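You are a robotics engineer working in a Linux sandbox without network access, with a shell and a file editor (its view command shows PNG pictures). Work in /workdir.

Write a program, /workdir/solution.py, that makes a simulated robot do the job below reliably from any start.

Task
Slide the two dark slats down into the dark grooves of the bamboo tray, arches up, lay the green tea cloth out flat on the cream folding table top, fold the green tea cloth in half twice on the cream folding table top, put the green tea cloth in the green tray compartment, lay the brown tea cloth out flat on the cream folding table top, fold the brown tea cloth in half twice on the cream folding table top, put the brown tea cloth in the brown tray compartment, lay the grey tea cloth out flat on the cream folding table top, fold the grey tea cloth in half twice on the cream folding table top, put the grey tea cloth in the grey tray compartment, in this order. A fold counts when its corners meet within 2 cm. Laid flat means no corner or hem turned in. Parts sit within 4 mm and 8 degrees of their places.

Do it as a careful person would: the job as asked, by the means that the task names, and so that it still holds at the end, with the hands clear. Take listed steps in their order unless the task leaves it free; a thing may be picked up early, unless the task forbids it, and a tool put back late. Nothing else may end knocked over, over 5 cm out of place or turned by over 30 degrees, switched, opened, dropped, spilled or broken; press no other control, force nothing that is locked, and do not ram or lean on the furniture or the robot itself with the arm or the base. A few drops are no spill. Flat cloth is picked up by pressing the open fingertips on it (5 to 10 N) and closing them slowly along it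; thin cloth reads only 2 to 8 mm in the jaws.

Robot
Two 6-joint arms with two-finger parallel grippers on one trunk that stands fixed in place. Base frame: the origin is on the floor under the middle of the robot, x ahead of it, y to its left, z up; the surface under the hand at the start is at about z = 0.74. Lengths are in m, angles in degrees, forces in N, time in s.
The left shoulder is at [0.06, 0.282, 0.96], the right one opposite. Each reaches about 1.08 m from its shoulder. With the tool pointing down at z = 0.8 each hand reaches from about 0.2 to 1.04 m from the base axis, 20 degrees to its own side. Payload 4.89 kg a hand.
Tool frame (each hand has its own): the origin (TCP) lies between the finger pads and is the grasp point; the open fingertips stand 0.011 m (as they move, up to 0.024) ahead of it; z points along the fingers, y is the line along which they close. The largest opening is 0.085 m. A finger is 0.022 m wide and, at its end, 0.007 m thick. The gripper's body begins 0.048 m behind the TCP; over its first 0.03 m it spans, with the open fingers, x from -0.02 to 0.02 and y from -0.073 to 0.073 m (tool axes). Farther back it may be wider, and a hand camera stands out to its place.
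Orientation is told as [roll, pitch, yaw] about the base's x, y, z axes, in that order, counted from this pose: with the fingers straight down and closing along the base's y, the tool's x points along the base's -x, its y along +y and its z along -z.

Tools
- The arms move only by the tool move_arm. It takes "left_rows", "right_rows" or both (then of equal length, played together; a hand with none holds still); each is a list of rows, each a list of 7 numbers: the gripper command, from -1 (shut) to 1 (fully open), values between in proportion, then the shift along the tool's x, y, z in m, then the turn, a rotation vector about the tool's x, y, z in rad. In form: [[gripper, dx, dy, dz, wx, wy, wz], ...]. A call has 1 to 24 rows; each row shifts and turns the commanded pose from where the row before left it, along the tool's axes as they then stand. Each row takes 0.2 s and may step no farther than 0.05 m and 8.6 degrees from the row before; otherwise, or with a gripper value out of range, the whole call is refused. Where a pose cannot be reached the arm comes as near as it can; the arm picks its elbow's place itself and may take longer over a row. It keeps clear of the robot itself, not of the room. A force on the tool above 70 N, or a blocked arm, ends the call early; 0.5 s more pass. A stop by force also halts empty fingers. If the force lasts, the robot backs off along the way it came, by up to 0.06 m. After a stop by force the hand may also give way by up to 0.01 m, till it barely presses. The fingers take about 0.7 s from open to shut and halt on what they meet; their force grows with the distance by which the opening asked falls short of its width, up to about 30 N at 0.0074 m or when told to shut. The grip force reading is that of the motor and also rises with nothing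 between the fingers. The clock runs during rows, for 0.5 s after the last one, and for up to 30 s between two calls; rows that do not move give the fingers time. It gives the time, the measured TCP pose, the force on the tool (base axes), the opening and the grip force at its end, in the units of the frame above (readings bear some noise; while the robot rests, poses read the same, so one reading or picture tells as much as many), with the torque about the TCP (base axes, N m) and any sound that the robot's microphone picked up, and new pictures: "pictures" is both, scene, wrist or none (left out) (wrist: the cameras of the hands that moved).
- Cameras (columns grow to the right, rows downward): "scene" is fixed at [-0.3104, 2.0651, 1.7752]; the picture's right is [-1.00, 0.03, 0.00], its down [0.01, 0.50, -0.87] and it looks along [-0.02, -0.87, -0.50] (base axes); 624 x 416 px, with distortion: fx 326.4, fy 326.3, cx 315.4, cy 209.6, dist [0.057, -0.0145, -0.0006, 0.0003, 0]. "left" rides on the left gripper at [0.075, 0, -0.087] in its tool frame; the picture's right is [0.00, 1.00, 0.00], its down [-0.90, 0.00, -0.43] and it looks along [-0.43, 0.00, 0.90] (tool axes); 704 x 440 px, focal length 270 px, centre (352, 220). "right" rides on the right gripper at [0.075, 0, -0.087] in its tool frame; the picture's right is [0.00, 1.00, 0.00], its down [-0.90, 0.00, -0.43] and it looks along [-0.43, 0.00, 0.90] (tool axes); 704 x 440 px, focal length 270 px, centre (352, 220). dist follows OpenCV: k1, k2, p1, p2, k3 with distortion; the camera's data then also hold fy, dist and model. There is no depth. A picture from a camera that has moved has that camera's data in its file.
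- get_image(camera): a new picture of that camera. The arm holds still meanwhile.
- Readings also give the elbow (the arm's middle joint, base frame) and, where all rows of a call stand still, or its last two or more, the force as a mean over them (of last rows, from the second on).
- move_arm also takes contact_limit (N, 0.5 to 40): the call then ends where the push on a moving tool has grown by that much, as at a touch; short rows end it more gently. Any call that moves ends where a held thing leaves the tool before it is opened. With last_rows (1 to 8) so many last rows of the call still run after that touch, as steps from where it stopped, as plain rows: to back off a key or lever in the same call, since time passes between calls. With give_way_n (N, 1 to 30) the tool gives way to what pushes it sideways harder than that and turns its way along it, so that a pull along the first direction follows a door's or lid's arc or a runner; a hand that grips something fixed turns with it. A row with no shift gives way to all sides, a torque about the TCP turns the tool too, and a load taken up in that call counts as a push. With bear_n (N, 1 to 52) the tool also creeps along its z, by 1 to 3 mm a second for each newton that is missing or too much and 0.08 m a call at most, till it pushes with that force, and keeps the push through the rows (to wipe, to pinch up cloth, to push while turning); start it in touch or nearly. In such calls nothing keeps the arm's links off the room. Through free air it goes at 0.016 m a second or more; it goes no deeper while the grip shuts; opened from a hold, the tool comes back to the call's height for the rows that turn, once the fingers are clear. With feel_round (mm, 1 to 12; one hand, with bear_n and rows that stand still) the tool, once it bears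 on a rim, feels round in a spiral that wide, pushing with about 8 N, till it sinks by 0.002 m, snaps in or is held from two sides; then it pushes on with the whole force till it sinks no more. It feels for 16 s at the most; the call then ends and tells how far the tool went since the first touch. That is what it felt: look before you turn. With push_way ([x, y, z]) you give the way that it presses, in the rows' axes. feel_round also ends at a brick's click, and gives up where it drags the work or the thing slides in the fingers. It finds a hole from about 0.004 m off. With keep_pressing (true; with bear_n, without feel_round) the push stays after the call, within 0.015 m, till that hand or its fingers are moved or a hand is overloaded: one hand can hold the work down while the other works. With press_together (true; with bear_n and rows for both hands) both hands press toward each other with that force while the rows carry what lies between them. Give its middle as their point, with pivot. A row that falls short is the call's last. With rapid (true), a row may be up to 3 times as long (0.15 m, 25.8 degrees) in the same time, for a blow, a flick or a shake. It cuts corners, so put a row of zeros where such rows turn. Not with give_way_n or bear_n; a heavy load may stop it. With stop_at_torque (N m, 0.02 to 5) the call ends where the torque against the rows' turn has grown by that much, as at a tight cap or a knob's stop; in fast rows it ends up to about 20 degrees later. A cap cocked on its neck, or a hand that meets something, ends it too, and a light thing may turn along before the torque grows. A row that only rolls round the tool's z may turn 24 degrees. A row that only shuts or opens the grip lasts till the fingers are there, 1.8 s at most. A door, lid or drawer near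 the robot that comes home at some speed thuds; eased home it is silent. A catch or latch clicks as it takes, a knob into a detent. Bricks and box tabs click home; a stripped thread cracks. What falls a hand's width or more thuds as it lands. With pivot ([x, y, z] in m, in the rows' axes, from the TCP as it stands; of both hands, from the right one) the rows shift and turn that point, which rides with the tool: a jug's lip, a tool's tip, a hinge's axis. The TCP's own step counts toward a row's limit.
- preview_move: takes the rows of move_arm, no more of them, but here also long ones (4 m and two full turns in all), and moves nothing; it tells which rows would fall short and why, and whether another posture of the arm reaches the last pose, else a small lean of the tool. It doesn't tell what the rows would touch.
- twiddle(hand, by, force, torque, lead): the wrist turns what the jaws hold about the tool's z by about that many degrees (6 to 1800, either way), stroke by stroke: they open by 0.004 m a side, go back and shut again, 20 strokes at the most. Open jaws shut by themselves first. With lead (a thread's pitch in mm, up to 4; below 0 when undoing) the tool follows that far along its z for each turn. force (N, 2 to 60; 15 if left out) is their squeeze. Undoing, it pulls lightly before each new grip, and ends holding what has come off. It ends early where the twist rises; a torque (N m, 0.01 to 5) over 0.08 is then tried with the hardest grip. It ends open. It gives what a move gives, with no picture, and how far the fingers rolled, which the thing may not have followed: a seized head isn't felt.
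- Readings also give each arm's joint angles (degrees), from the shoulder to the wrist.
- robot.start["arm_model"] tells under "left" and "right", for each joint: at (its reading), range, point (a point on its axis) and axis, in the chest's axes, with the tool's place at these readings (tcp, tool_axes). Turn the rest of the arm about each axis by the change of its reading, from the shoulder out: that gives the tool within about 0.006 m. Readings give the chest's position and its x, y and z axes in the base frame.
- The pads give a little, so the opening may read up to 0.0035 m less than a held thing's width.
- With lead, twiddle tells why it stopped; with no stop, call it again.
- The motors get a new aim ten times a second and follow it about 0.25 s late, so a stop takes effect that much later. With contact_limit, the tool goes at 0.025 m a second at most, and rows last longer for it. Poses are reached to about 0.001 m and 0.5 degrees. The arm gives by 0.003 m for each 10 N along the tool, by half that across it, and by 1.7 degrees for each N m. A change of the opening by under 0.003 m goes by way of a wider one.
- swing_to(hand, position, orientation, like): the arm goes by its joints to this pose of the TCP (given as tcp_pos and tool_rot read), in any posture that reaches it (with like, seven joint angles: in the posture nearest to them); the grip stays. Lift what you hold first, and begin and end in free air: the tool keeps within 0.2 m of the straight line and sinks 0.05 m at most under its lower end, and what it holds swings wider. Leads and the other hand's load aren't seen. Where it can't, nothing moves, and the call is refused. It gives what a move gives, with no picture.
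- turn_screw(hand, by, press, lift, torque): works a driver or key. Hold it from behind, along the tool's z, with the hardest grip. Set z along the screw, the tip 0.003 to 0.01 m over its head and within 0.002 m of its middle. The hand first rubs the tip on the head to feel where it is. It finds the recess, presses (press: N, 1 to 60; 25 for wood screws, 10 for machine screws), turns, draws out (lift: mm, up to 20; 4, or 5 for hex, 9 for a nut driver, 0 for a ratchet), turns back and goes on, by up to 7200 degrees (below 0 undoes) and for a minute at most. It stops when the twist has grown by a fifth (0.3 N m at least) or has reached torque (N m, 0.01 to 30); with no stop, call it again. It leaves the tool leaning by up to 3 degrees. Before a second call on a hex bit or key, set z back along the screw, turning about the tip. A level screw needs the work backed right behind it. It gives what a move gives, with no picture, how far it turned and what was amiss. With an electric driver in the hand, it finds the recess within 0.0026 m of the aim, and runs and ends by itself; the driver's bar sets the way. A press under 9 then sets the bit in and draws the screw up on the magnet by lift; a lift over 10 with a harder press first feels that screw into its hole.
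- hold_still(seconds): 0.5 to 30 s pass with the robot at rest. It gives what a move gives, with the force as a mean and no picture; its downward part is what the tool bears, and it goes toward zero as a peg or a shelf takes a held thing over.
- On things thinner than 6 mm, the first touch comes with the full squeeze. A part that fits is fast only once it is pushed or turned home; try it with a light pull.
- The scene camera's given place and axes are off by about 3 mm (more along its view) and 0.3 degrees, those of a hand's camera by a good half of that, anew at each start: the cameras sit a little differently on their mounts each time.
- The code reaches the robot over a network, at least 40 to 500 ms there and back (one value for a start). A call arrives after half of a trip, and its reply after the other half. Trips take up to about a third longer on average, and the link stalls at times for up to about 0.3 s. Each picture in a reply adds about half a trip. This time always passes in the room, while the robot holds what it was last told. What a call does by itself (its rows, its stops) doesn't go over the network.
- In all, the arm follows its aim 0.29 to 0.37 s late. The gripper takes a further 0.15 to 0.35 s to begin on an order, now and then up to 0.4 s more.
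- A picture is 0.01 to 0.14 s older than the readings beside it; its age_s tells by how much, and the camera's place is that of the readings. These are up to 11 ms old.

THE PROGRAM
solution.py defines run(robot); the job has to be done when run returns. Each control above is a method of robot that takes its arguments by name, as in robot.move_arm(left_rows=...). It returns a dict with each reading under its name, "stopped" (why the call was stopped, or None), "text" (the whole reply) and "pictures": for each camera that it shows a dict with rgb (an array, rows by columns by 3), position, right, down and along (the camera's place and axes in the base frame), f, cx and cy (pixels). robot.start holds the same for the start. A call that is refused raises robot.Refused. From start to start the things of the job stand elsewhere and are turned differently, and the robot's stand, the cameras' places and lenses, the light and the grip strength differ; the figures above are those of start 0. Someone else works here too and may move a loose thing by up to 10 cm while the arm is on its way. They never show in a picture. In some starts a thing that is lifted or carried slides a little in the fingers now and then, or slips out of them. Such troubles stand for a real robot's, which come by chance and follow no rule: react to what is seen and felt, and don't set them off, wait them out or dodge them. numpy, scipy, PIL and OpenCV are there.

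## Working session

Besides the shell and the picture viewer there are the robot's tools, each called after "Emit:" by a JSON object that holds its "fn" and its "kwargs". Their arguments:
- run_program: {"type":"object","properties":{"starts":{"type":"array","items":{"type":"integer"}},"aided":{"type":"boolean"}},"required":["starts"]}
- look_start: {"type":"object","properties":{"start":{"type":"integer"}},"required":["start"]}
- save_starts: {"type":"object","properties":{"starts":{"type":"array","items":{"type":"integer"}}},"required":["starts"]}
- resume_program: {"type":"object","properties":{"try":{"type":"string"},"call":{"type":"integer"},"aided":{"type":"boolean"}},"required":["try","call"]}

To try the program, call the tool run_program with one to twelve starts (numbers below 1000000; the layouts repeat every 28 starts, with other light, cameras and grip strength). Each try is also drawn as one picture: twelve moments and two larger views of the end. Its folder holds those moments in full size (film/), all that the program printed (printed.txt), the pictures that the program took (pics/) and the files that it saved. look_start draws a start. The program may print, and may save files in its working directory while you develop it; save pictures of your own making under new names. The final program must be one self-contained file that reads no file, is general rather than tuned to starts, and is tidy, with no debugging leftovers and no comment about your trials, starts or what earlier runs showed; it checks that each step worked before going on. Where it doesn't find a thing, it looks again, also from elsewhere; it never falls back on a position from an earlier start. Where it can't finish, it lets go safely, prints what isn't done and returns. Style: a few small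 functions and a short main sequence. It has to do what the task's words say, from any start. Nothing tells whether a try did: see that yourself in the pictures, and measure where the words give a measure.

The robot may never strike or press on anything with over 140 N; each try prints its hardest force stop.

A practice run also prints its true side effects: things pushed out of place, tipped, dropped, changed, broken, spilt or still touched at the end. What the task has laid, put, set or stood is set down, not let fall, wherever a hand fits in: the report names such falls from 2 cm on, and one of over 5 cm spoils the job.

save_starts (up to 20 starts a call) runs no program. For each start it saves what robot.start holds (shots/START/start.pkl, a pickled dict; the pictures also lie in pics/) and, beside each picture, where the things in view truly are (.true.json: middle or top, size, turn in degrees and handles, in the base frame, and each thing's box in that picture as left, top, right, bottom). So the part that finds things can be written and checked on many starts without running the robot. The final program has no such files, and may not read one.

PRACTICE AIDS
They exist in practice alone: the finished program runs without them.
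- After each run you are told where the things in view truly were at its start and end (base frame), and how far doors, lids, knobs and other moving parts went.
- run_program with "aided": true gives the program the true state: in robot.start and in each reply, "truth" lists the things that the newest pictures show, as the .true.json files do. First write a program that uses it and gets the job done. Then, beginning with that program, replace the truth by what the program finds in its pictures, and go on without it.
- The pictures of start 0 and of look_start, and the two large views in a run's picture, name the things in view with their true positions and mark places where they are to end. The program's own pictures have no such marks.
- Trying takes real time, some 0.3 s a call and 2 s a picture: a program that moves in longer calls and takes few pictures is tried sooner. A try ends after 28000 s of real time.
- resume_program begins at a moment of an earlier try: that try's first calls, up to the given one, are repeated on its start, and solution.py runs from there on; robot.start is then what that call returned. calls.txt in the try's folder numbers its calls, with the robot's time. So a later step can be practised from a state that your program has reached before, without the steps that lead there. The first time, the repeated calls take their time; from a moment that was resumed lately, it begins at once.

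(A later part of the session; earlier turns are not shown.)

```bash
cd /workdir; cat dev/p0_motion.py dev/p1_view.py
```

```text
from contextlib import suppress
from functools import partial
from itertools import combinations, product, takewhile

import cv2
import numpy as np
from scipy import ndimage, optimize
from scipy.spatial.transform import Rotation

TABLE_Z = 0.74
UP = np.array([0., 0., 1.])
SHOULDER = {'left': np.array([0.06, 0.42, 0.96]), 'right': np.array([0.06, -0.42, 0.96])}
HAND_DOWN = np.diag([-1., 1., -1.])
TIP = 0.024                         # shut fingertips ahead of the TCP
OPEN = 0.085
ARM_SPAN = 0.805                    # shoulder to wrist, short of a straight elbow


class Trouble(Exception):
    """A step cannot be finished."""


# ---------------------------------------------------------------- geometry
# A pose is [x, y, z, yaw, lean x, lean y]: the place of the shut fingertips, the turn
# of the hand about the vertical and the lean of the fingers from it, in degrees.

def heading(degrees):
    return np.array([np.cos(np.radians(degrees)), np.sin(np.radians(degrees))])


def bearing(v):
    return np.degrees(np.arctan2(v[1], v[0]))


def wrap(degrees, period=360):
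    return (degrees + period / 2) % period - period / 2


def unit(v):
    return v / max(np.linalg.norm(v), 1e-9)


def dist(a, b):
    return np.linalg.norm(np.asarray(a)[:2] - np.asarray(b)[:2])


def pose(xy, height, yaw, lean=(0, 0)):
    return np.array([xy[0], xy[1], TABLE_Z + height, yaw, lean[0], lean[1]], float)


def raised(p, by):
    return p + [0, 0, by, 0, 0, 0]


def shifted(p, by, height=0.):
    return p + np.r_[by, height, 0, 0, 0]


def axes(p):
    lean, turn = (cv2.Rodrigues(np.radians(v))[0] for v in ([p[5], -p[4], 0.], [0., 0., p[3]]))
    return lean @ turn @ HAND_DOWN


def as_pose(place, turn, yaw):
    """The pose for a rotation of the hand from pointing straight down, with its yaw counted nearest to the given one."""
    z = -turn.apply(UP)
    lean = unit(z[:2]) * np.degrees(np.arccos(np.clip(-z[2], -1, 1)))
    about_z = (Rotation.from_rotvec([-lean[1], lean[0], 0], degrees=True) * turn).as_rotvec(degrees=True)[2]
    return np.r_[place, yaw + wrap(about_z - yaw), lean]


def leaning(p, by):
    """The pose swung about its fingertips, so that the fingers lean by that much more."""
    turn = Rotation.from_rotvec([by[1], -by[0], 0], degrees=True) * Rotation.from_matrix(axes(p) @ HAND_DOWN)
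    return as_pose(p[:3], turn, p[3])


def tcp(p):
    return p[:3] - TIP * axes(p)[:, 2]


def wrist(hand, p):
    """The direction of the arm's plane, and the place of the wrist's first joint."""
    z = axes(p)[:, 2]
    middle = p[:3] - (0.242 + TIP) * z
    way = middle - SHOULDER[hand]
    offset = np.degrees(np.arcsin(min(1, 0.134 / np.hypot(*way[:2]))))
    azimuth = bearing(way) + (offset if hand == 'left' else -offset)
    out = np.append(heading(azimuth), 0)
    return azimuth, middle - 0.1 * unit(out * -z[2] + UP * (z @ out))


def arm_plane(hand, p):
    """The direction of the arm's plane, and the wrist's distance from the shoulder in it."""
    azimuth, joint = wrist(hand, p)
    joint = joint - SHOULDER[hand]
    return azimuth, np.hypot(joint[:2] @ heading(azimuth), joint[2])


def balls(hand, p, gap):
    """Middles and radii of balls that cover the hand, its camera and its wrist."""
    finger = [(gap / 2 + 0.003, -0.012, 0.012), (gap / 2 + 0.005, -0.032, 0.014), (gap / 2 + 0.012, -0.055, 0.02),
              (0.04, -0.09, 0.03)]
    local = np.array([(0, side * y, z, radius) for side in (1, -1) for y, z, radius in finger]
                     + [(0.075, 0, -0.115, 0.038), (0, 0, -0.13, 0.05), (0, 0, -0.19, 0.05), (0, 0, -0.26, 0.055)])
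    return np.vstack([p[:3] + local[:, :3] @ axes(p).T, wrist(hand, p)[1]]), np.append(local[:, 3], 0.055)


def room_between(poses, gap):
    (a, ra), (b, rb) = (balls(hand, poses[hand], gap) for hand in SHOULDER)
    return (np.linalg.norm(a[:, None] - b, axis=2) - ra[:, None] - rb).min()


def reaches(hand, p):
    azimuth, span = arm_plane(hand, p)
    return span <= ARM_SPAN + 1e-3 and abs(p[3] - azimuth) < 172


def in_reach(hand, p):
    """The pose with the fingers leaning outward as far as the arm needs to get there."""
    p = np.array(p, float)
    out = unit(p[:2] - SHOULDER[hand][:2])
    while arm_plane(hand, p)[1] > ARM_SPAN:
        if p[4:] @ out < (45 if p[2] < TABLE_Z + 0.05 else 55):
            p[4:] += out
        else:
            p[:2] -= 0.002 * out
    azimuth = arm_plane(hand, p)[0]
    p[3] = np.clip(p[3], azimuth - 171, azimuth + 171)
    return p


# ---------------------------------------------------------------- arms

class Arms:
    """Turns poses into rows of move_arm and keeps the newest readings."""

    def __init__(self, robot):
        self.robot, self.reply = robot, robot.start
        self.aim = {hand: np.zeros(6) for hand in SHOULDER}
        self.aim = {hand: self.where(hand) for hand in SHOULDER}
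        self.gap = {hand: self.width(hand) if self.width(hand) > 0.012 else 0. for hand in SHOULDER}
        self.calls = 0  #dbg

    def where(self, hand):
        turn = Rotation.from_euler('xyz', self.reply[hand + '_tool_rot'], degrees=True)
        return as_pose(self.reply[hand + '_tcp_pos'] - TIP * turn.apply(UP), turn, self.aim[hand][3])

    def force(self, hand):
        return np.array(self.reply[hand + '_ft_force'])

    def width(self, hand):
        return self.reply[hand + '_width']

    def picture(self, hand):
        self.calls += 1  #dbg
        reply = self.robot.get_image(camera=hand); self.truth = reply.get('truth'); return reply['pictures'][hand]  #dbg
        return self.robot.get_image(camera=hand)['pictures'][hand]

    def play(self, paths, gaps=None, rest=0, **options):
        """Runs one pose a row for each hand; gaps are the openings, one or one a row. False if stopped."""
        paths = {hand: list(path) + [path[-1]] * rest for hand, path in paths.items()}
        count = len(next(iter(paths.values())))
        gaps = {hand: np.broadcast_to((gaps or {}).get(hand, self.gap[hand]), count) for hand in paths}
        for first in range(0, count, 24):
            rows = {}
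            for hand, path in paths.items():
                rows[hand + '_rows'] = []
                for p, gap in zip(path[first:first + 24], gaps[hand][first:]):
                    was = axes(self.aim[hand]).T
                    row = np.r_[np.clip(2 * gap / OPEN - 1, -1, 1), was @ (tcp(p) - tcp(self.aim[hand])),
                                Rotation.from_matrix(was @ axes(p)).as_rotvec()]
                    rows[hand + '_rows'].append(row.tolist())
                    self.aim[hand], self.gap[hand] = np.array(p), gap
            t0, s0 = time.time(), self.reply['time_s']  #dbg
            self.reply = self.robot.move_arm(**rows, **options)
            log_call(self, paths, rows, t0, s0)  #dbg
            off = {hand: np.linalg.norm(self.where(hand)[:3] - self.aim[hand][:3]) for hand in paths}
            failed = self.reply['stopped'] or (max(off.values()) > 0.02 and 'bear_n' not in options)
            for hand in paths:
                settled = rest and first + 24 >= count and np.linalg.norm(self.force(hand)) < 2.5
                if failed or 'bear_n' in options or (settled and off[hand] > 0.002):
                    self.aim[hand] = self.where(hand)
            if failed:
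                return False
        return True

    def move(self, ways, gaps=None, step=0.045, turn=8., **options):
        """Takes each hand through its list of poses, both in step."""
        paths = {hand: [self.aim[hand]] for hand in ways}
        for goals in zip(*ways.values()):
            ends = {hand: (paths[hand][-1], in_reach(hand, goal)) for hand, goal in zip(ways, goals)}
            count = max(int(max(np.linalg.norm(tcp(b) - tcp(a)) / step, np.linalg.norm(b[3:] - a[3:]) / turn)) + 1
                        for a, b in ends.values())
            for hand, (a, b) in ends.items():
                paths[hand] += [in_reach(hand, a + (b - a) * k / count) for k in range(1, count + 1)]
        limit = (0.14, 24) if options.get('rapid') else (0.048, 8.3)
        rows = {hand: [] for hand in ways}
        for k in range(1, len(next(iter(paths.values())))):
            parts = max(int(max(np.linalg.norm(tcp(p[k]) - tcp(p[k - 1])) / limit[0],
                                np.linalg.norm(p[k][3:] - p[k - 1][3:]) / limit[1])) + 1 for p in paths.values())
            for hand, p in paths.items():
                rows[hand] += list(np.linspace(p[k - 1], p[k], parts + 1)[1:])
        return self.play(rows, gaps, **options)

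    def travel(self, goals, gaps=None, clear=0.11):
        """Brings empty hands to their poses, over everything that stands on the table."""
        ways = {}
        for hand, goal in goals.items():
            here = self.aim[hand]
            ways[hand] = [raised(p, max(0, TABLE_Z + clear - p[2])) for p in (here, goal)]
        for _ in range(2):
            if any(self.aim[hand][2] < TABLE_Z + clear - 0.005 for hand in goals):
                self.move({hand: way[:1] for hand, way in ways.items()})
            if self.move({hand: way[1:] for hand, way in ways.items()}, gaps, step=0.07, turn=17, rapid=True, rest=2):
                return True
        return False

    def settle(self, hand, goal):
        """Goes to the pose and trims away the error that long moves gather."""
        for _ in range(4):
            if not self.move({hand: [goal]}, step=0.03, rest=1):
                return False
            self.aim[hand] = self.where(hand)
            if dist(self.aim[hand], goal) < 0.0005:
                break
        return True

    def grip(self, hands, gap):
        self.play({hand: [self.aim[hand]] for hand in hands}, {hand: gap for hand in hands})


# ---------------------------------------------------------------- pictures

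CAMERA_PLACE = np.array([0.075, 0, -0.087])
OWN_FINGERS = np.array([[0, 440], [0, 385], [70, 335], [165, 322], [190, 305], [226, 248], [266, 248], [266, 300],
                        [240, 365], [250, 400], [280, 372], [424, 372], [454, 400], [464, 365], [438, 300],
                        [438, 248], [478, 248], [514, 305], [539, 322], [634, 335], [704, 385], [704, 440]])

# Red and blue against green, as logarithms, with the table top as white.
TINTS = {'cream': (0, 0), 'green': (-0.36, -0.25), 'brown': (0.37, -0.17), 'grey': (-0.05, 0.105), 'blue': (-0.27, 0.25),
         'bamboo': (0.2, -0.47)}


def project(pic, points):
    rel = points - pic['position']
    depth = np.maximum(rel @ pic['along'], 1e-3)
    return np.stack([pic['cx'] + pic['f'] * (rel @ pic['right']) / depth,
                     pic['cy'] + pic['f'] * (rel @ pic['down']) / depth], -1) - 0.5


def viewpoint(hand, xy, height, yaw, tilt=-10):
    """The pose from which the camera, that high, has xy in the middle of the picture's free part."""
    p = pose((0, 0), 0, yaw, tilt * heading(yaw))
    camera = np.append(xy - height * np.tan(np.radians(tilt + 10)) * heading(yaw), TABLE_Z + height)
    p[:3] = camera - axes(p) @ (CAMERA_PLACE - TIP * UP)
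    while arm_plane(hand, p)[1] > ARM_SPAN:
        p[:2] -= 0.005 * unit(p[:2] - SHOULDER[hand][:2])
    return p


def hidden(pic, arms, hand):
    """The pixels that the hand's own open fingers and the other hand cover."""
    mask = cv2.fillPoly(np.zeros(pic['rgb'].shape[:2], np.uint8), [OWN_FINGERS], 1)
    other = 'left' if hand == 'right' else 'right'
    p, half = arms.where(other), arms.width(other) / 2
    blocks = [((-0.014, 0.014), (-half - 0.012, half + 0.012), (-0.04, 0.002)),
              ((-0.022, 0.022), (-0.075, 0.075), (-0.11, -0.045)),
              ((-0.06, 0.06), (-0.07, 0.07), (-0.34, -0.11)),
              ((0.03, 0.105), (-0.03, 0.03), (-0.16, -0.095))]
    for block in blocks:
        corners = p[:3] + np.stack(np.meshgrid(*block), -1).reshape(-1, 3) @ axes(p).T
        corners = corners[(corners - pic['position']) @ pic['along'] > 0.02]
        if len(corners) > 2:
            cv2.fillConvexPoly(mask, cv2.convexHull(project(pic, corners).astype(np.int32)), 1)
    return mask


class Plan:
    """A picture redrawn as a map of a level plane, with the base's x to the right and y downward."""

    def __init__(self, pic, covered, centre, half, height=0.002, cell=0.001):
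        self.pic, self.covered = pic, covered
        self.origin, self.cell, self.height = np.asarray(centre)[:2] - half, cell, height
        steps = np.arange(int(2 * half / cell)) * cell
        self.xy = self.origin + np.stack(np.meshgrid(steps, steps), -1)
        pixels = project(pic, np.dstack([self.xy, np.full(self.xy.shape[:2], TABLE_Z + height)])).astype(np.float32)
        self.rgb = cv2.remap(np.asarray(pic['rgb'], np.float32), pixels, None, cv2.INTER_LINEAR)
        self.seen = cv2.remap(1 - covered, pixels, None, cv2.INTER_NEAREST) > 0
        free = np.asarray(pic['rgb'])[covered == 0][::7]
        white = np.median(free[free.min(1) >= np.percentile(free.min(1), 90)], 0)
        shade = np.log((cv2.GaussianBlur(self.rgb, (0, 0), 0.7) + 3) / np.float32(white + 3))
        self.dark, self.hue = -shade.mean(2), shade[..., ::2] - shade[..., 1:2]

    def tint(self, name):
        """The cells whose colour is nearer to that one than to the others."""
        nearest = np.argmin([np.linalg.norm(self.hue - np.float32(tint), axis=2) for tint in TINTS.values()], 0)
        return self.seen & (nearest == list(TINTS).index(name))

    def dyed(self, name):
        """The cells that have more of that colour than of the table's."""
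        tint = np.float32(TINTS[name])
        return self.seen & (cv2.GaussianBlur(self.hue @ tint / (tint @ tint), (0, 0), 1) > 0.45)

    def lowered(self, height):
        """Where the camera's rays through the cells meet the level plane at that height."""
        eye = self.pic['position'] - TABLE_Z * UP
        return eye[:2] + (self.xy - eye[:2]) * (eye[2] - height) / (eye[2] - self.height)

    def at(self, layer, xy):
        cells = (np.asarray(xy) - self.origin) / self.cell
        return ndimage.map_coordinates(layer, [cells[..., 1].ravel(), cells[..., 0].ravel()],
                                       order=1).reshape(cells.shape[:-1])

    def outline(self, mask):
        contours = cv2.findContours(mask.astype(np.uint8), cv2.RETR_EXTERNAL, cv2.CHAIN_APPROX_NONE)[0]
        return self.origin + max(contours, key=cv2.contourArea)[:, 0] * self.cell


class Box:
    """A level rectangle: its middle, the bearing of its first side and its two sizes."""

    def __init__(self, centre, angle, size):
        self.centre, self.angle, self.size = np.array(centre[:2], float), angle, np.array(size, float)
        self.axes = np.array([heading(angle), heading(angle + 90)])

    def place(self, first, second):
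        return self.centre + np.multiply.outer(first, self.axes[0]) + np.multiply.outer(second, self.axes[1])

    def local(self, xy):
        return (xy - self.centre) @ self.axes.T

    def holds(self, xy, margin=0.):
        return np.all(np.abs(self.local(xy)) < self.size / 2 + margin, -1)


def box_round(points, angle):
    """The smallest box round the points, with its first side within 45 degrees of the angle."""
    angle += wrap(cv2.minAreaRect((points * 1000).astype(np.float32))[2] - angle, 90)
    frame = Box((0, 0), angle, (0, 0))
    low, high = frame.local(points).min(0), frame.local(points).max(0)
    return Box(frame.place(*(low + high) / 2), angle, high - low)


def disc(radius):
    return cv2.getStructuringElement(cv2.MORPH_ELLIPSE, (2 * radius + 1, 2 * radius + 1))


def grown(mask, radius):
    return cv2.dilate(mask.astype(np.uint8), disc(radius)) > 0


def opened(mask, radius):
    return cv2.morphologyEx(mask.astype(np.uint8), cv2.MORPH_OPEN, disc(radius)) > 0


def hull(mask):
    filled = mask.astype(np.uint8)
    return cv2.fillConvexPoly(filled, cv2.convexHull(cv2.findNonZero(filled)), 1) > 0 if mask.any() else mask


def largest(mask):
    labels, count = ndimage.label(mask)
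    return labels == 1 + np.argmax(np.bincount(labels.ravel())[1:]) if count else mask > 0


def blob(mask, bridge, speck=1):
    """The largest patch of the mask, with specks left out and gaps bridged, by radii in cells."""
    return largest(~opened(~opened(mask, speck), bridge))


def cluster(mask, reach, speck=1):
    """The largest group of patches that lie within twice that many cells of each other."""
    mask = opened(mask, speck)
    return largest(ndimage.distance_transform_edt(~mask) < reach) & mask


def look(arms, hand, xy, height, yaw, half, level=0.002, cell=0.001, others=None):
    """The plan round xy, at that level over the table, from a camera that high."""
    arms.travel({hand: viewpoint(hand, xy, height, yaw), **(others or {})}, {hand: OPEN})
    pic = arms.picture(hand)
    plan = Plan(pic, hidden(pic, arms, hand), xy, half, level, cell)
    plan.name = keep(hand, pic=pic, cov=np.packbits(hidden(pic, arms, hand)), args=(xy, half, level, cell), truth=arms.truth)  #dbg
    return plan
```

```bash
cd /workdir; cat dev/p3_clothsee.py dev/p4_cloth.py
```

```text
# ---------------------------------------------------------------- seeing cloth

SIDE = 0.245                        # of a tea cloth
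STRIPE = 0.0175                     # from a hem to the stripe along it


def grain(lines):
    """A complex number: its size, up to 1, tells how parallel the lines are; its angle is twice the bearing across them."""
    down, right = np.gradient(cv2.GaussianBlur(lines * 1., (0, 0), 2))
    slope = right + 1j * down
    return (slope ** 2).sum() / max(1e-9, (abs(slope) ** 2).sum())


class Tip:
    """A point of a cloth's outline; score tells how much it looks like a corner of the cloth itself."""

    def __init__(self, index, xy, inward, angle):
        self.index, self.xy, self.inward, self.angle = index, xy, inward, angle
        self.score, self.held = 0., False


class Cloth:
    """What one picture shows of a cloth, given the cells that have its colour."""

    def __init__(self, plan, cells):
        self.plan, self.mask = plan, ndimage.binary_fill_holes(blob(cells, 7, 2))
        self.area = self.mask.sum() * plan.cell ** 2
        self.outline = plan.outline(self.mask) if self.area > 0.002 else None
        self.depth = cv2.distanceTransform(self.mask.astype(np.uint8), cv2.DIST_L2, 5) * plan.cell
        if self.outline is not None:
            ridges = cv2.morphologyEx(-plan.dark, cv2.MORPH_TOPHAT, disc(7))
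            self.stripes = np.clip(ridges / max(0.1, np.percentile(ridges[self.mask], 95)) * 2 - 0.4, 0, 1)

    def corner_fit(self, xy, inward):
        """How well the picture of a corner, with its stripe, fits near that place and bearing."""
        run = np.arange(0.006, 0.043, 0.004)
        beside = lambda *offsets: np.array([[(a, b) for a in run] for b in offsets])
        edges = [np.concatenate([beside(b), beside(b)[..., ::-1]]) for b in (0.004, -0.004)]
        shifts = np.stack(np.meshgrid(*[np.arange(-0.004, 0.0041, 0.002)] * 2), -1).reshape(-1, 1, 1, 2)
        best = (0, inward)
        for handed, turn, spread in product((1, -1), range(-15, 16, 5), (39, 45, 51)):
            frame = np.array([heading(inward + turn - spread * handed), heading(inward + turn + spread * handed)])
            read = lambda layer, lines: self.plan.at(layer, xy + shifts + lines @ frame)
            inside, outside = (read(self.depth, lines).clip(0, 0.001).mean((1, 2)) * 1000 for lines in edges)
            stripe = read(self.stripes, beside(STRIPE - 0.002, STRIPE + 0.002)).max(1).mean(1)
            plain = 1 - read(self.stripes, beside(0.006, STRIPE + 0.011, STRIPE + 0.02)).mean((1, 2))
            best = max(best, ((inside ** 3 * (1 - outside) ** 2 * stripe ** 2 * plain ** 3).max(), inward + turn))
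        return best

    def point(self, index):
        back, ahead = (self.outline[(index + k) % len(self.outline)] - self.outline[index] for k in (-18, 18))
        angle = (bearing(ahead) - bearing(back)) % 360
        return Tip(index, self.outline[index], bearing(back) + angle / 2, angle)

    def sharp_points(self):
        points = [self.point(k) for k in range(len(self.outline))]
        angles = np.array([point.angle + 1e-6 * point.index for point in points])
        tips = [points[k] for k in np.flatnonzero(angles == ndimage.minimum_filter1d(angles, 31, mode='wrap'))
                if angles[k] < 135]
        for tip in tips:
            tip.score, tip.inward = self.corner_fit(tip.xy, tip.inward)
        return tips

    def corners(self, angle):
        """The box round the cloth, and the points of the outline that lie farthest into its corners, in turn."""
        box = box_round(self.outline, angle)
        return box, [self.point(np.argmax(self.outline @ heading(box.angle + turn))) for turn in (135, 45, -45, -135)]

    def arc(self, a, b):
        """The shorter stretch of the outline between two of its points."""
        low, high = sorted((a.index, b.index))
        return min(self.outline[low:high + 1], np.vstack([self.outline[high:], self.outline[:low + 1]]), key=len)

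    def bow(self, a, b):
        """How far the outline strays from the straight line between two of its points."""
        return np.abs((self.arc(a, b) - a.xy) @ heading(bearing(b.xy - a.xy) + 90)).max()

    def pinch_place(self, xy, across, gap, inset):
        """The place nearest to xy at which both open fingertips, closing along across, stand on cloth."""
        places = xy + np.stack(np.meshgrid(*[np.arange(-0.05, 0.051, 0.0015)] * 2), -1).reshape(-1, 2)
        reach = (gap / 2 + 0.0035) * heading(across)
        depth = np.minimum(*(self.plan.at(self.depth, places + side * reach) for side in (1, -1)))
        return places[np.argmin(np.linalg.norm(places - xy, axis=1) + 20 * np.maximum(0, inset - depth))]


# ---------------------------------------------------------------- handling cloth

PINCH = 0.035                       # the opening with which cloth is pinched up
INSET = 0.007                       # of the fingertips from its edge
HOLDING = 0.0012                    # the least opening with cloth in the jaws
HANG = 0.36                         # the height at which a cloth held by a corner is off the table
RANDOM = np.random.default_rng(0)


def clear_of(box, height, hand, p, gap):
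    middles, radii = balls(hand, p, gap)
    aside = np.linalg.norm(np.maximum(0, np.abs(box.local(middles[:, :2])) - box.size / 2), axis=1)
    above = middles[:, 2] - TABLE_Z
    return np.all((np.hypot(aside, np.maximum(0, above - height)) > radii + 0.002) & (above > radii - 0.004))


def tilted(xy, yaw, tilt):
    """The pose in which both fingertips touch the table at xy, leaning that far along their width."""
    edge = 0.011 * np.sign(tilt) * min(1, abs(tilt) / 10)
    return pose(xy + edge * np.cos(np.radians(tilt)) * heading(yaw), edge * np.sin(np.radians(tilt)), yaw,
                tilt * heading(yaw))


def table_pose(scene, hand, xy, yaw):
    """The most upright pose with that yaw whose two fingertips touch the table at xy, or None."""
    outward = np.sign(heading(yaw) @ (xy - SHOULDER[hand][:2]))
    for tilt in outward * np.arange(0, 40, 3):
        p = tilted(xy, yaw, tilt)
        if reaches(hand, raised(p, 0.01)):
            return p if all(clear_of(box, 0.04, hand, p, PINCH + 0.006) for box in (scene.basket, scene.shelf)) else None


def table_poses(scene, hand, place, ridge):
    """(cost, pose) for each way round in which the hand can pinch up a ridge of nearly that bearing."""
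    found = []
    for yaw in wrap(ridge, 180) + np.array([-180, 0, 180]):
        options = [(np.inf, None)]
        for turn in sorted(range(-60, 61, 10), key=abs):
            p = table_pose(scene, hand, place(yaw + turn), yaw + turn) if abs(turn) / 2 < options[-1][0] else None
            if p is not None and abs(turn) / 2 + np.hypot(*p[4:]) < options[-1][0]:
                options.append((abs(turn) / 2 + np.hypot(*p[4:]), p))
        found += options[1:][-1:]
    return found


def tip_poses(scene, hand, cloth, tip, ridge):
    return table_poses(scene, hand, lambda yaw: cloth.pinch_place(tip.xy, yaw + 90, PINCH, INSET), ridge)


def holding(arms, hands):
    return [hand for hand in hands if arms.width(hand) > HOLDING]


def press(arms, gaps, slides, force):
    """Keeps the fingertips pressed on the table while they open or shut and slide by these steps."""
    paths = {hand: [arms.aim[hand] + np.r_[step, 0, 0.1 * (k % 2), 0, 0] for k, step in enumerate(steps)]
             for hand, steps in slides.items()}
    arms.play(paths, dict.fromkeys(paths, gaps), bear_n=force)


def approach(arms, goals, gap):
    arms.travel(goals, dict.fromkeys(goals, gap), clear=0.07)
    arms.move({hand: [raised(p, 0.025), raised(p, 0.004)] for hand, p in goals.items()}, step=0.03)


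def give(goals, hand):
    """The way in which a closing hand yields towards the other one, so that the cloth between them isn't stretched."""
    line = unit(np.mean([p[:2] for p in goals.values()], 0) - goals[hand][:2])
    return line * abs(line @ heading(goals[hand][3] + 90))


def nip(arms, yields, gap, force):
    """Presses the open fingertips down, closes them slowly and lifts a little; each hand yields by a share of its stroke."""
    gaps = np.r_[[gap] * 4, np.linspace(gap, 0, int(gap / 0.004)), 0, 0]
    press(arms, gaps, {hand: np.outer(gap - np.r_[gap, gap, gaps[:-2]], way) for hand, way in yields.items()}, force)
    arms.move({hand: [raised(arms.aim[hand], 0.025)] for hand in yields}, rest=1)
    log('pinch', {h: round(arms.width(h) * 1000, 1) for h in yields})  #dbg


def pinch(arms, goals, inward=None, gap=PINCH, force=7):
    """Pinches the cloth up at these poses, if need be again and farther inward; gives the hands that then hold it."""
    approach(arms, goals, gap)
    empty = list(goals)
    for retry in range(3):
        if retry:
            arms.play({hand: [arms.aim[hand]] * 3 for hand in empty}, dict.fromkeys(empty, gap))
            deeper = {hand: 0.004 * retry * heading(inward[hand]) if inward else (0, 0) for hand in empty}
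            arms.move({hand: [shifted(goals[hand], deeper[hand], height) for height in (0.02, 0.004)] for hand in empty})
        nip(arms, {hand: 0.3 * give(goals, hand) for hand in empty}, gap, force + 1.5 * retry)
        empty = [hand for hand in goals if arms.width(hand) <= HOLDING]
        if not empty:
            break
    return holding(arms, goals)


def lay_path(end, way, length, run=0.):
    """The slope along which hanging cloth is lowered, so that it trails behind the hand and is dragged by run."""
    slope = [(length + 0.025 + run, length + 0.02), (length - 0.01 + 0.3 * run, length - 0.02),
             (0.48 * length, 0.52 * length), (0.025, 0.04), (-0.004, 0.018), (0, 0.004)]
    return [shifted(end, -back * way, height) for back, height in slope]


def lay(arms, paths):
    if any(np.linalg.norm(in_reach(hand, path[0])[:3] - arms.aim[hand][:3]) > 0.03 for hand, path in paths.items()):
        if not arms.move({hand: path[:1] for hand, path in paths.items()}):
            return False
    return arms.move(paths, step=0.03)


def let_go(arms, hands, gap=0.035):
    arms.play({hand: [raised(arms.aim[hand], 0.002)] * 4 for hand in hands}, dict.fromkeys(hands, gap))


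def smooth_out(arms, hands, gap=PINCH + 0.008):
    """Opens the fingers along the cloth, which spreads what they had pinched up."""
    gaps = np.r_[0, 0, 0, np.linspace(0, gap, 7)[1:], gap, gap]
    held = {hand: arms.aim[hand] for hand in hands}
    press(arms, gaps, {hand: np.outer(np.r_[0, 0, gaps[:-2]] / -2, give(held, hand)) for hand in hands}, 2.5)


def hang(arms, scene, hand, inward=None):
    """Lifts the cloth till it hangs free from that hand; gives the path for laying it out towards the front."""
    here, way = arms.aim[hand], scene.spot.angle + 75
    end = pose(scene.spot.place(0.04, 0.1), 0.002, here[3] if inward is None else here[3] + way + 180 - inward)
    azimuth = arm_plane(hand, end)[0]
    end[3] = azimuth + wrap(end[3] - azimuth)
    path = lay_path(end, heading(way), HANG - 0.04)
    path[0] = raised(path[0], 0.04)
    arms.move({hand: [pose(here, HANG, here[3], here[4:]), path[0]]})
    return path


def drag(arms, hand, path):
    """Lays the hanging cloth out along the path; gives a list with the held corner's place and score."""
    laid = lay(arms, {hand: path})
    let_go(arms, [hand])
    return [(path[-1], 1.)] if laid else []


def put_down(arms, scene):
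    """Lowers whatever the hands still hold on to the free part of the table."""
    hands = [hand for hand in holding(arms, SHOULDER) if arms.gap[hand] == 0]
    if len(hands) == 1:
        arms.travel({hand: scene.park[hand] for hand in SHOULDER if hand not in hands})
        return drag(arms, hands[0], hang(arms, scene, hands[0]))
    if hands:
        ends = laid_poses(scene, arms.aim, 0)
        swing(arms, {hand: raised(p, 0.15) for hand, p in ends.items()}, 0.02)
        arms.move({hand: [raised(p, 0.012)] for hand, p in ends.items()})
        let_go(arms, hands)
    return []


def laid_poses(scene, held, sense):
    """Where the two hands end if they lay the cloth down towards the table's front (1) or its back (-1)."""
    span, turn = dist(*held.values()), scene.spot.angle - wrap(bearing(held['left'] - held['right']) - 90) - 90
    return {hand: pose(scene.spot.place(along - 0.085, sense * (SIDE / 2 - 0.02)), 0.001, held[hand][3] + turn)
            for hand, along in (('right', 0), ('left', span))}


def swing(arms, ends, height):
    """Takes the two hands up and over to their poses, keeping the distance between them."""
    held = dict(arms.aim)
    span, angle = dist(*held.values()), bearing(held['left'] - held['right'])
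    turn = wrap(bearing(ends['left'] - ends['right']) - angle)
    ways = {hand: [raised(p, height)] for hand, p in held.items()}
    for share in np.linspace(0.25, 1, 4):
        right, left = (ways[hand][0] + share * (ends[hand] - ways[hand][0]) for hand in ('right', 'left'))
        left[:2] = right[:2] + span * heading(angle + share * turn)
        ways['right'].append(right)
        ways['left'].append(left)
    return arms.move(ways)


def over_edge(scene, path):
    """The path with a start from which the cloth's lower hem is drawn over the table's front edge."""
    out = scene.table.size[1] / 2 + 0.035 - scene.table.local(path[-1][:2])[1]
    way = scene.table.axes[1]
    return [shifted(path[-1], back * way, height) for back, height in
            ((out, SIDE), (out, SIDE - 0.11), (0.13, 0.11))] + path[-3:]


def spread(arms, scene, sense):
    """With the cloth in both hands: lifts it, pulls its upper edge taut and lays it down."""
    way, along = sense * scene.spot.axes[1], scene.spot.axes[0]
    ends = laid_poses(scene, arms.aim, sense)
    log('sense', sense, [round(wrap(p[3] - scene.spot.angle, 180)) for p in ends.values()])  #dbg
    if not swing(arms, {hand: shifted(end, -0.24 * way, SIDE + 0.01) for hand, end in ends.items()}, 0.16):
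        return None
    span = dist(*arms.aim.values())
    if (arms.force('right') - arms.force('left'))[:2] @ along < 4:
        arms.move({'left': [shifted(arms.aim['left'], (0.33 - span) * along)], 'right': [arms.aim['right']]},
                  step=0.005, contact_limit=2.5)
    if len(holding(arms, SHOULDER)) < 2:
        return None
    span = dist(arms.where('left'), arms.where('right')) - 0.008
    log('span', span)  #dbg
    ends['left'][:2] = ends['right'][:2] + span * along
    paths = {hand: lay_path(end, way, SIDE - 0.02, 0.06) for hand, end in ends.items()}
    if sense < 0 and span < SIDE - 0.01:
        paths = {hand: over_edge(scene, path) for hand, path in paths.items()}
    if not lay(arms, paths):
        return None
    smooth_out(arms, ends)
    return ends


def look_at_cloth(arms, scene, xy=None, height=0.46):
    xy = scene.spot.place(0.025, -0.03) if xy is None else xy
    for _ in range(2):
        plan = look(arms, 'left', xy, height, scene.spot.angle - 180, 0.3, others={'right': scene.park['right']})
        free = (scene.table.holds(plan.xy, -0.004) & (scene.basket.local(plan.xy)[..., 0] < -BASKET[0] / 2 - 0.004)
                & (scene.shelf.local(plan.xy)[..., 0] > scene.shelf.size[0] / 2 + 0.004))
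        cloth = Cloth(plan, plan.dyed(scene.colour) & free & ~plan.tint('blue'))
        pickle.dump({k: vars(getattr(scene, k)) for k in ('table', 'basket', 'spot', 'shelf')} | {'colour': scene.colour}, open(plan.name + '.scene', 'wb'))  #dbg
        draw(plan.name, cloth); log(plan.name, 'area', cloth.area / SIDE ** 2)  #dbg
        if cloth.outline is None or plan.seen[grown(cloth.mask, 4)].all():
            break
        xy, height = box_round(cloth.outline, 0).centre + 0.02 * scene.spot.axes[0], 0.52
    return cloth


def is_caught(arms, scene, hand):
    """Whether the cloth shows at the same open fingertip from two different places."""
    other, share = 'left' if hand == 'right' else 'right', 1.
    for aside in (0.15, -0.15):
        goal = pose(scene.spot.place(0.18 if hand == 'left' else -0.17, aside - 0.05), HANG, scene.park[hand][3])
        arms.travel({hand: goal, other: scene.park[other]}, {hand: OPEN})
        here, pic = arms.where(hand), arms.picture(hand)
        plan = Plan(pic, hidden(pic, arms, hand), here, 0.08, here[2] - TABLE_Z + 0.005)
        keep('caught', pic=pic)  #dbg
        cells = plan.dyed(scene.colour) & plan.tint(scene.colour)
        tips = [here[:2] + side * 0.046 * heading(here[3] + 90) for side in (1, -1)]
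        share = np.minimum(share, [cells[np.linalg.norm(plan.xy - tip, axis=2) < 0.02].mean() for tip in tips])
    log('caught?', hand, share)  #dbg
    return share.max() > 0.12


def free_fingers(arms, scene):
    """Where the cloth has caught on a finger: lays it down, holds it with the other hand and draws that finger up."""
    goals = {'right': tilted(scene.spot.place(-0.02, -0.06), scene.spot.angle + 90, 0),
             'left': tilted(scene.spot.place(-0.02, 0.06), scene.spot.angle - 90, 9)}
    for hand, other, side in (('left', 'right', 1), ('right', 'left', -1)):
        if is_caught(arms, scene, hand):
            log('CAUGHT', hand)  #dbg
            arms.grip([hand], 0.01)
            lay(arms, {hand: lay_path(raised(goals[hand], 0.01), side * scene.spot.axes[1], 0.25)})
            pinch(arms, {other: goals[other]}, gap=0.045, force=10)
            arms.move({hand: [raised(goals[hand], HANG)]}, step=0.025)
            put_down(arms, scene)


def pair_worth(cloth, a, b):
    """How sure it is that these two points are neighbouring corners of the cloth."""
    span, (low, high) = dist(a.xy, b.xy), sorted((a.score, b.score))
    hem = np.clip(2 - cloth.bow(a, b) / 0.012, 0, 1) * np.clip((span - 0.7 * SIDE) / (0.2 * SIDE), 0, 1)
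    return (low + (0.5 + hem) * high) * (0.15 < span < SIDE + 0.02)


def hem_points(cloth, corner):
    """Points on the two hems that meet in the tip farthest from that corner, a hand's width from the tip if possible."""
    far = cloth.point(np.argmax(np.linalg.norm(cloth.outline - corner.xy, axis=1)))
    found = [far]
    for way in (1, -1):
        points = [cloth.point((far.index + way * k) % len(cloth.outline)) for k in range(5, 200, 5)]
        straight = list(takewhile(lambda point: cloth.bow(far, point) < 0.008 and dist(point.xy, far.xy) < 0.14, points))
        found += straight[-5:-4]
    return sorted(found, key=lambda point: -dist(point.xy, far.xy))


def pair_poses(scene, cloth, a, b):
    """The two tips by hand, the poses for pinching them up and the sense in which the cloth is then laid; or None."""
    tips = dict(zip(('right', 'left'), (a, b) if (b.xy - a.xy) @ heading(scene.spot.angle + 45) > 0 else (b, a)))
    across = heading(bearing(tips['left'].xy - tips['right'].xy) - 90)
    sense = np.sign((cloth.plan.xy[cloth.mask].mean(0) - tips['right'].xy) @ across)
    options = []
    for (cost, right), (more, left) in product(*(tip_poses(scene, hand, cloth, tip, bearing(across)) for hand, tip in tips.items())):
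        goals = {'right': right, 'left': left}
        ends = laid_poses(scene, goals, sense)
        room = min(room_between(goals, PINCH), room_between(ends, 0.) + 0.01)
        if room > 0.005 and all(abs(p[3] - arm_plane(hand, p)[0]) < 165 for hand, p in ends.items()):
            options.append((cost + more - 200 * min(room, 0.04) + 0.03 * (abs(right[3] - 45) + abs(left[3] + 135)), goals))
    return (tips, min(options, key=lambda option: option[0])[1], sense) if options else None


def choose_pair(scene, cloth, tips, is_cone):
    """pair_poses of the two tips most like neighbouring corners, else of a corner just laid and a hem point."""
    is_open = cloth.area > 0.75 * SIDE ** 2
    options = []
    for a, b in combinations(tips, 2):
        worth = pair_worth(cloth, a, b)
        found = worth > 1 and (is_open or not (a.held and b.held)) and pair_poses(scene, cloth, a, b)
        if found:
            forward, again = found[2] > 0, a.held and b.held
            options.append((worth - 0.4 * forward - (0.5 + forward) * again + 0.1 * RANDOM.normal(), found))
    best = max(options, key=lambda option: option[0], default=(0, None))
    log('worth', best[0])  #dbg
    held = [tip for tip in tips if tip.held]
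    if is_cone and held and not is_open and not (best[1] and min(tip.score for tip in best[1][0].values()) > 0.5):
        log('CONE')  #dbg
        return next(filter(None, (pair_poses(scene, cloth, held[0], point) for point in hem_points(cloth, held[0]))), best[1])
    return best[1]


def lift_by_one(arms, scene, cloth, tips):
    """Hangs the cloth up by its plainest corner and lays it out; gives what drag gives, or None if none is in reach."""
    for tip in sorted(tips, key=lambda tip: 0.1 * RANDOM.normal() - tip.score + 0.5 * tip.held + tip.angle / 500):
        for hand in ('right', 'left'):
            options = [option for turn in ((90,) if tip.angle < 68 else (45, -45))
                       for option in tip_poses(scene, hand, cloth, tip, tip.inward + turn)]
            if options:
                goal = min(options, key=lambda option: option[0] + 0.03 * abs(option[1][3] - arms.aim[hand][3]))[1]
                draw(cloth.plan.name, cloth, [goal], tips); log('single', hand, tip.score)  #dbg
                if hand == 'right':
                    arms.travel({'left': scene.park['left']})
                if not pinch(arms, {hand: goal}, {hand: tip.inward}):
                    return []
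                return [(place, tip.score) for place, _ in drag(arms, hand, hang(arms, scene, hand, tip.inward))]
    return None


def lift_by_two(arms, scene, tips, goals, sense):
    """Lifts the cloth by two tips and lays it down again; gives where they then lie, each with its score."""
    log('pair', [(round(float(t.score), 2), round(t.angle)) for t in tips.values()], sense)  #dbg
    ends = len(pinch(arms, goals, {hand: tip.inward for hand, tip in tips.items()})) == 2 and spread(arms, scene, sense)
    return [(ends[hand], tips[hand].score) for hand in ends] if ends else put_down(arms, scene)


def edge_poses(scene, places):
    """Poses at these two places, with the fingers closing across the line between them and the cameras outward."""
    angle = bearing(places['left'] - places['right'])
    goals = {hand: table_pose(scene, hand, xy, angle - 180 * (hand == 'left')) for hand, xy in places.items()}
    return None if any(p is None for p in goals.values()) else goals


def rub(arms, goals, ways):
    """Presses the shut fingertips lightly on the cloth at these poses and draws it along by these ways."""
    approach(arms, goals, 0.)
    press(arms, 0., {hand: np.outer(np.r_[0, 0, 0, np.linspace(0, 1, 7)], way) for hand, way in ways.items()}, 3)


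def pull_straight(arms, scene, cloth, sense):
    """Draws the cloth along by the corners that lie opposite its laid edge, which unrolls what is turned under."""
    box, corners = cloth.corners(scene.spot.angle)
    pair = (corners[3], corners[2]) if sense > 0 else (corners[0], corners[1])
    goals = edge_poses(scene, {hand: tip.xy + 0.022 * heading(tip.inward) for hand, tip in zip(('right', 'left'), pair)})
    if goals:
        draw(cloth.plan.name, cloth, list(goals.values())); log('pull')  #dbg
        rub(arms, goals, {'right': [-0.003, -sense * 0.04] @ box.axes, 'left': [0.003, -sense * 0.04] @ box.axes})


def bad_corners(cloth, angle, slack=0.):
    """The numbers of the corners that are turned in or crumpled, the worst first."""
    box, corners = cloth.corners(angle)
    middle = cloth.plan.xy[cloth.mask].mean(0)
    bad = [k for k, tip in enumerate(corners) if dist(tip.xy, middle) < (0.625 if tip.angle < 106 + 6 * slack else 0.665) * SIDE
           or cloth.corner_fit(tip.xy, tip.inward)[0] < 0.85 - 0.2 * slack]
    return sorted(bad, key=lambda k: dist(corners[k].xy, middle))


def is_flat(cloth, angle, slack):
    box, corners = cloth.corners(angle)
    sides = [dist(corners[k].xy, corners[k - 1].xy) for k in range(4)]
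    log('flat?', np.array(sides), np.array([c.angle for c in corners]).round(), box.size, box.angle)  #dbg
    return (cloth.area > (0.945 - 0.015 * slack) * SIDE ** 2 and min(sides) > SIDE - 0.018 - 0.002 * slack
            and not bad_corners(cloth, angle, slack))


def rate_tips(scene, cloth, laid, is_stuck):
    """The tips to choose from, with those just laid marked; where a corner stays bad, the four corners favour it."""
    tips = cloth.corners(scene.spot.angle)[1] if is_stuck else cloth.sharp_points()
    if is_stuck:
        log('STUCK')  #dbg
        bad = bad_corners(cloth, scene.spot.angle, 1)
        for k, tip in enumerate(tips):
            tip.score, tip.inward = RANDOM.uniform(0.6, 1) + (k in bad), bearing(cloth.outline.mean(0) - tip.xy)
    for place, score in laid:
        tip = min(tips, key=lambda tip: dist(tip.xy, place))
        if dist(tip.xy, place) < 0.06:
            tip.held, tip.score = True, max(tip.score, 0.6 * score)
    return tips


def flatten(arms, scene, laid):
    """Lifts and lays the cloth by ever better points till it lies flat; gives what is then seen of it, or None if it is lost."""
    tries, close_calls, sense = 0, 0, 0
    for _ in range(50):
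        cloth = look_at_cloth(arms, scene)
        if cloth.outline is None or laid is None:
            return None
        share = cloth.area / SIDE ** 2
        if is_flat(cloth, scene.spot.angle, min(1, close_calls / 6)):
            return cloth
        check_time(arms)  #dbg
        close_calls += share > 0.9
        if sense and share > 0.82:
            pull_straight(arms, scene, cloth, sense)
            laid, sense = [(shifted(place, -sense * 0.03 * scene.spot.axes[1]), score) for place, score in laid], 0
            continue
        tips = rate_tips(scene, cloth, laid, share > 0.85 and close_calls > 5 and RANDOM.random() < 0.6)
        tries = 0 if share > 0.75 else tries + 1
        choice = tries <= 3 and choose_pair(scene, cloth, tips, len(laid) == 1)
        if choice:
            draw(cloth.plan.name, cloth, list(choice[1].values()), tips)  #dbg
            laid = lift_by_two(arms, scene, *choice)
            sense = choice[2] if len(laid) == 2 else 0
        else:
            laid, tries, sense = lift_by_one(arms, scene, cloth, tips), 0, 0
        if not laid:
            free_fingers(arms, scene)
    raise Trouble(f'the {scene.colour} cloth does not come to lie flat')
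```

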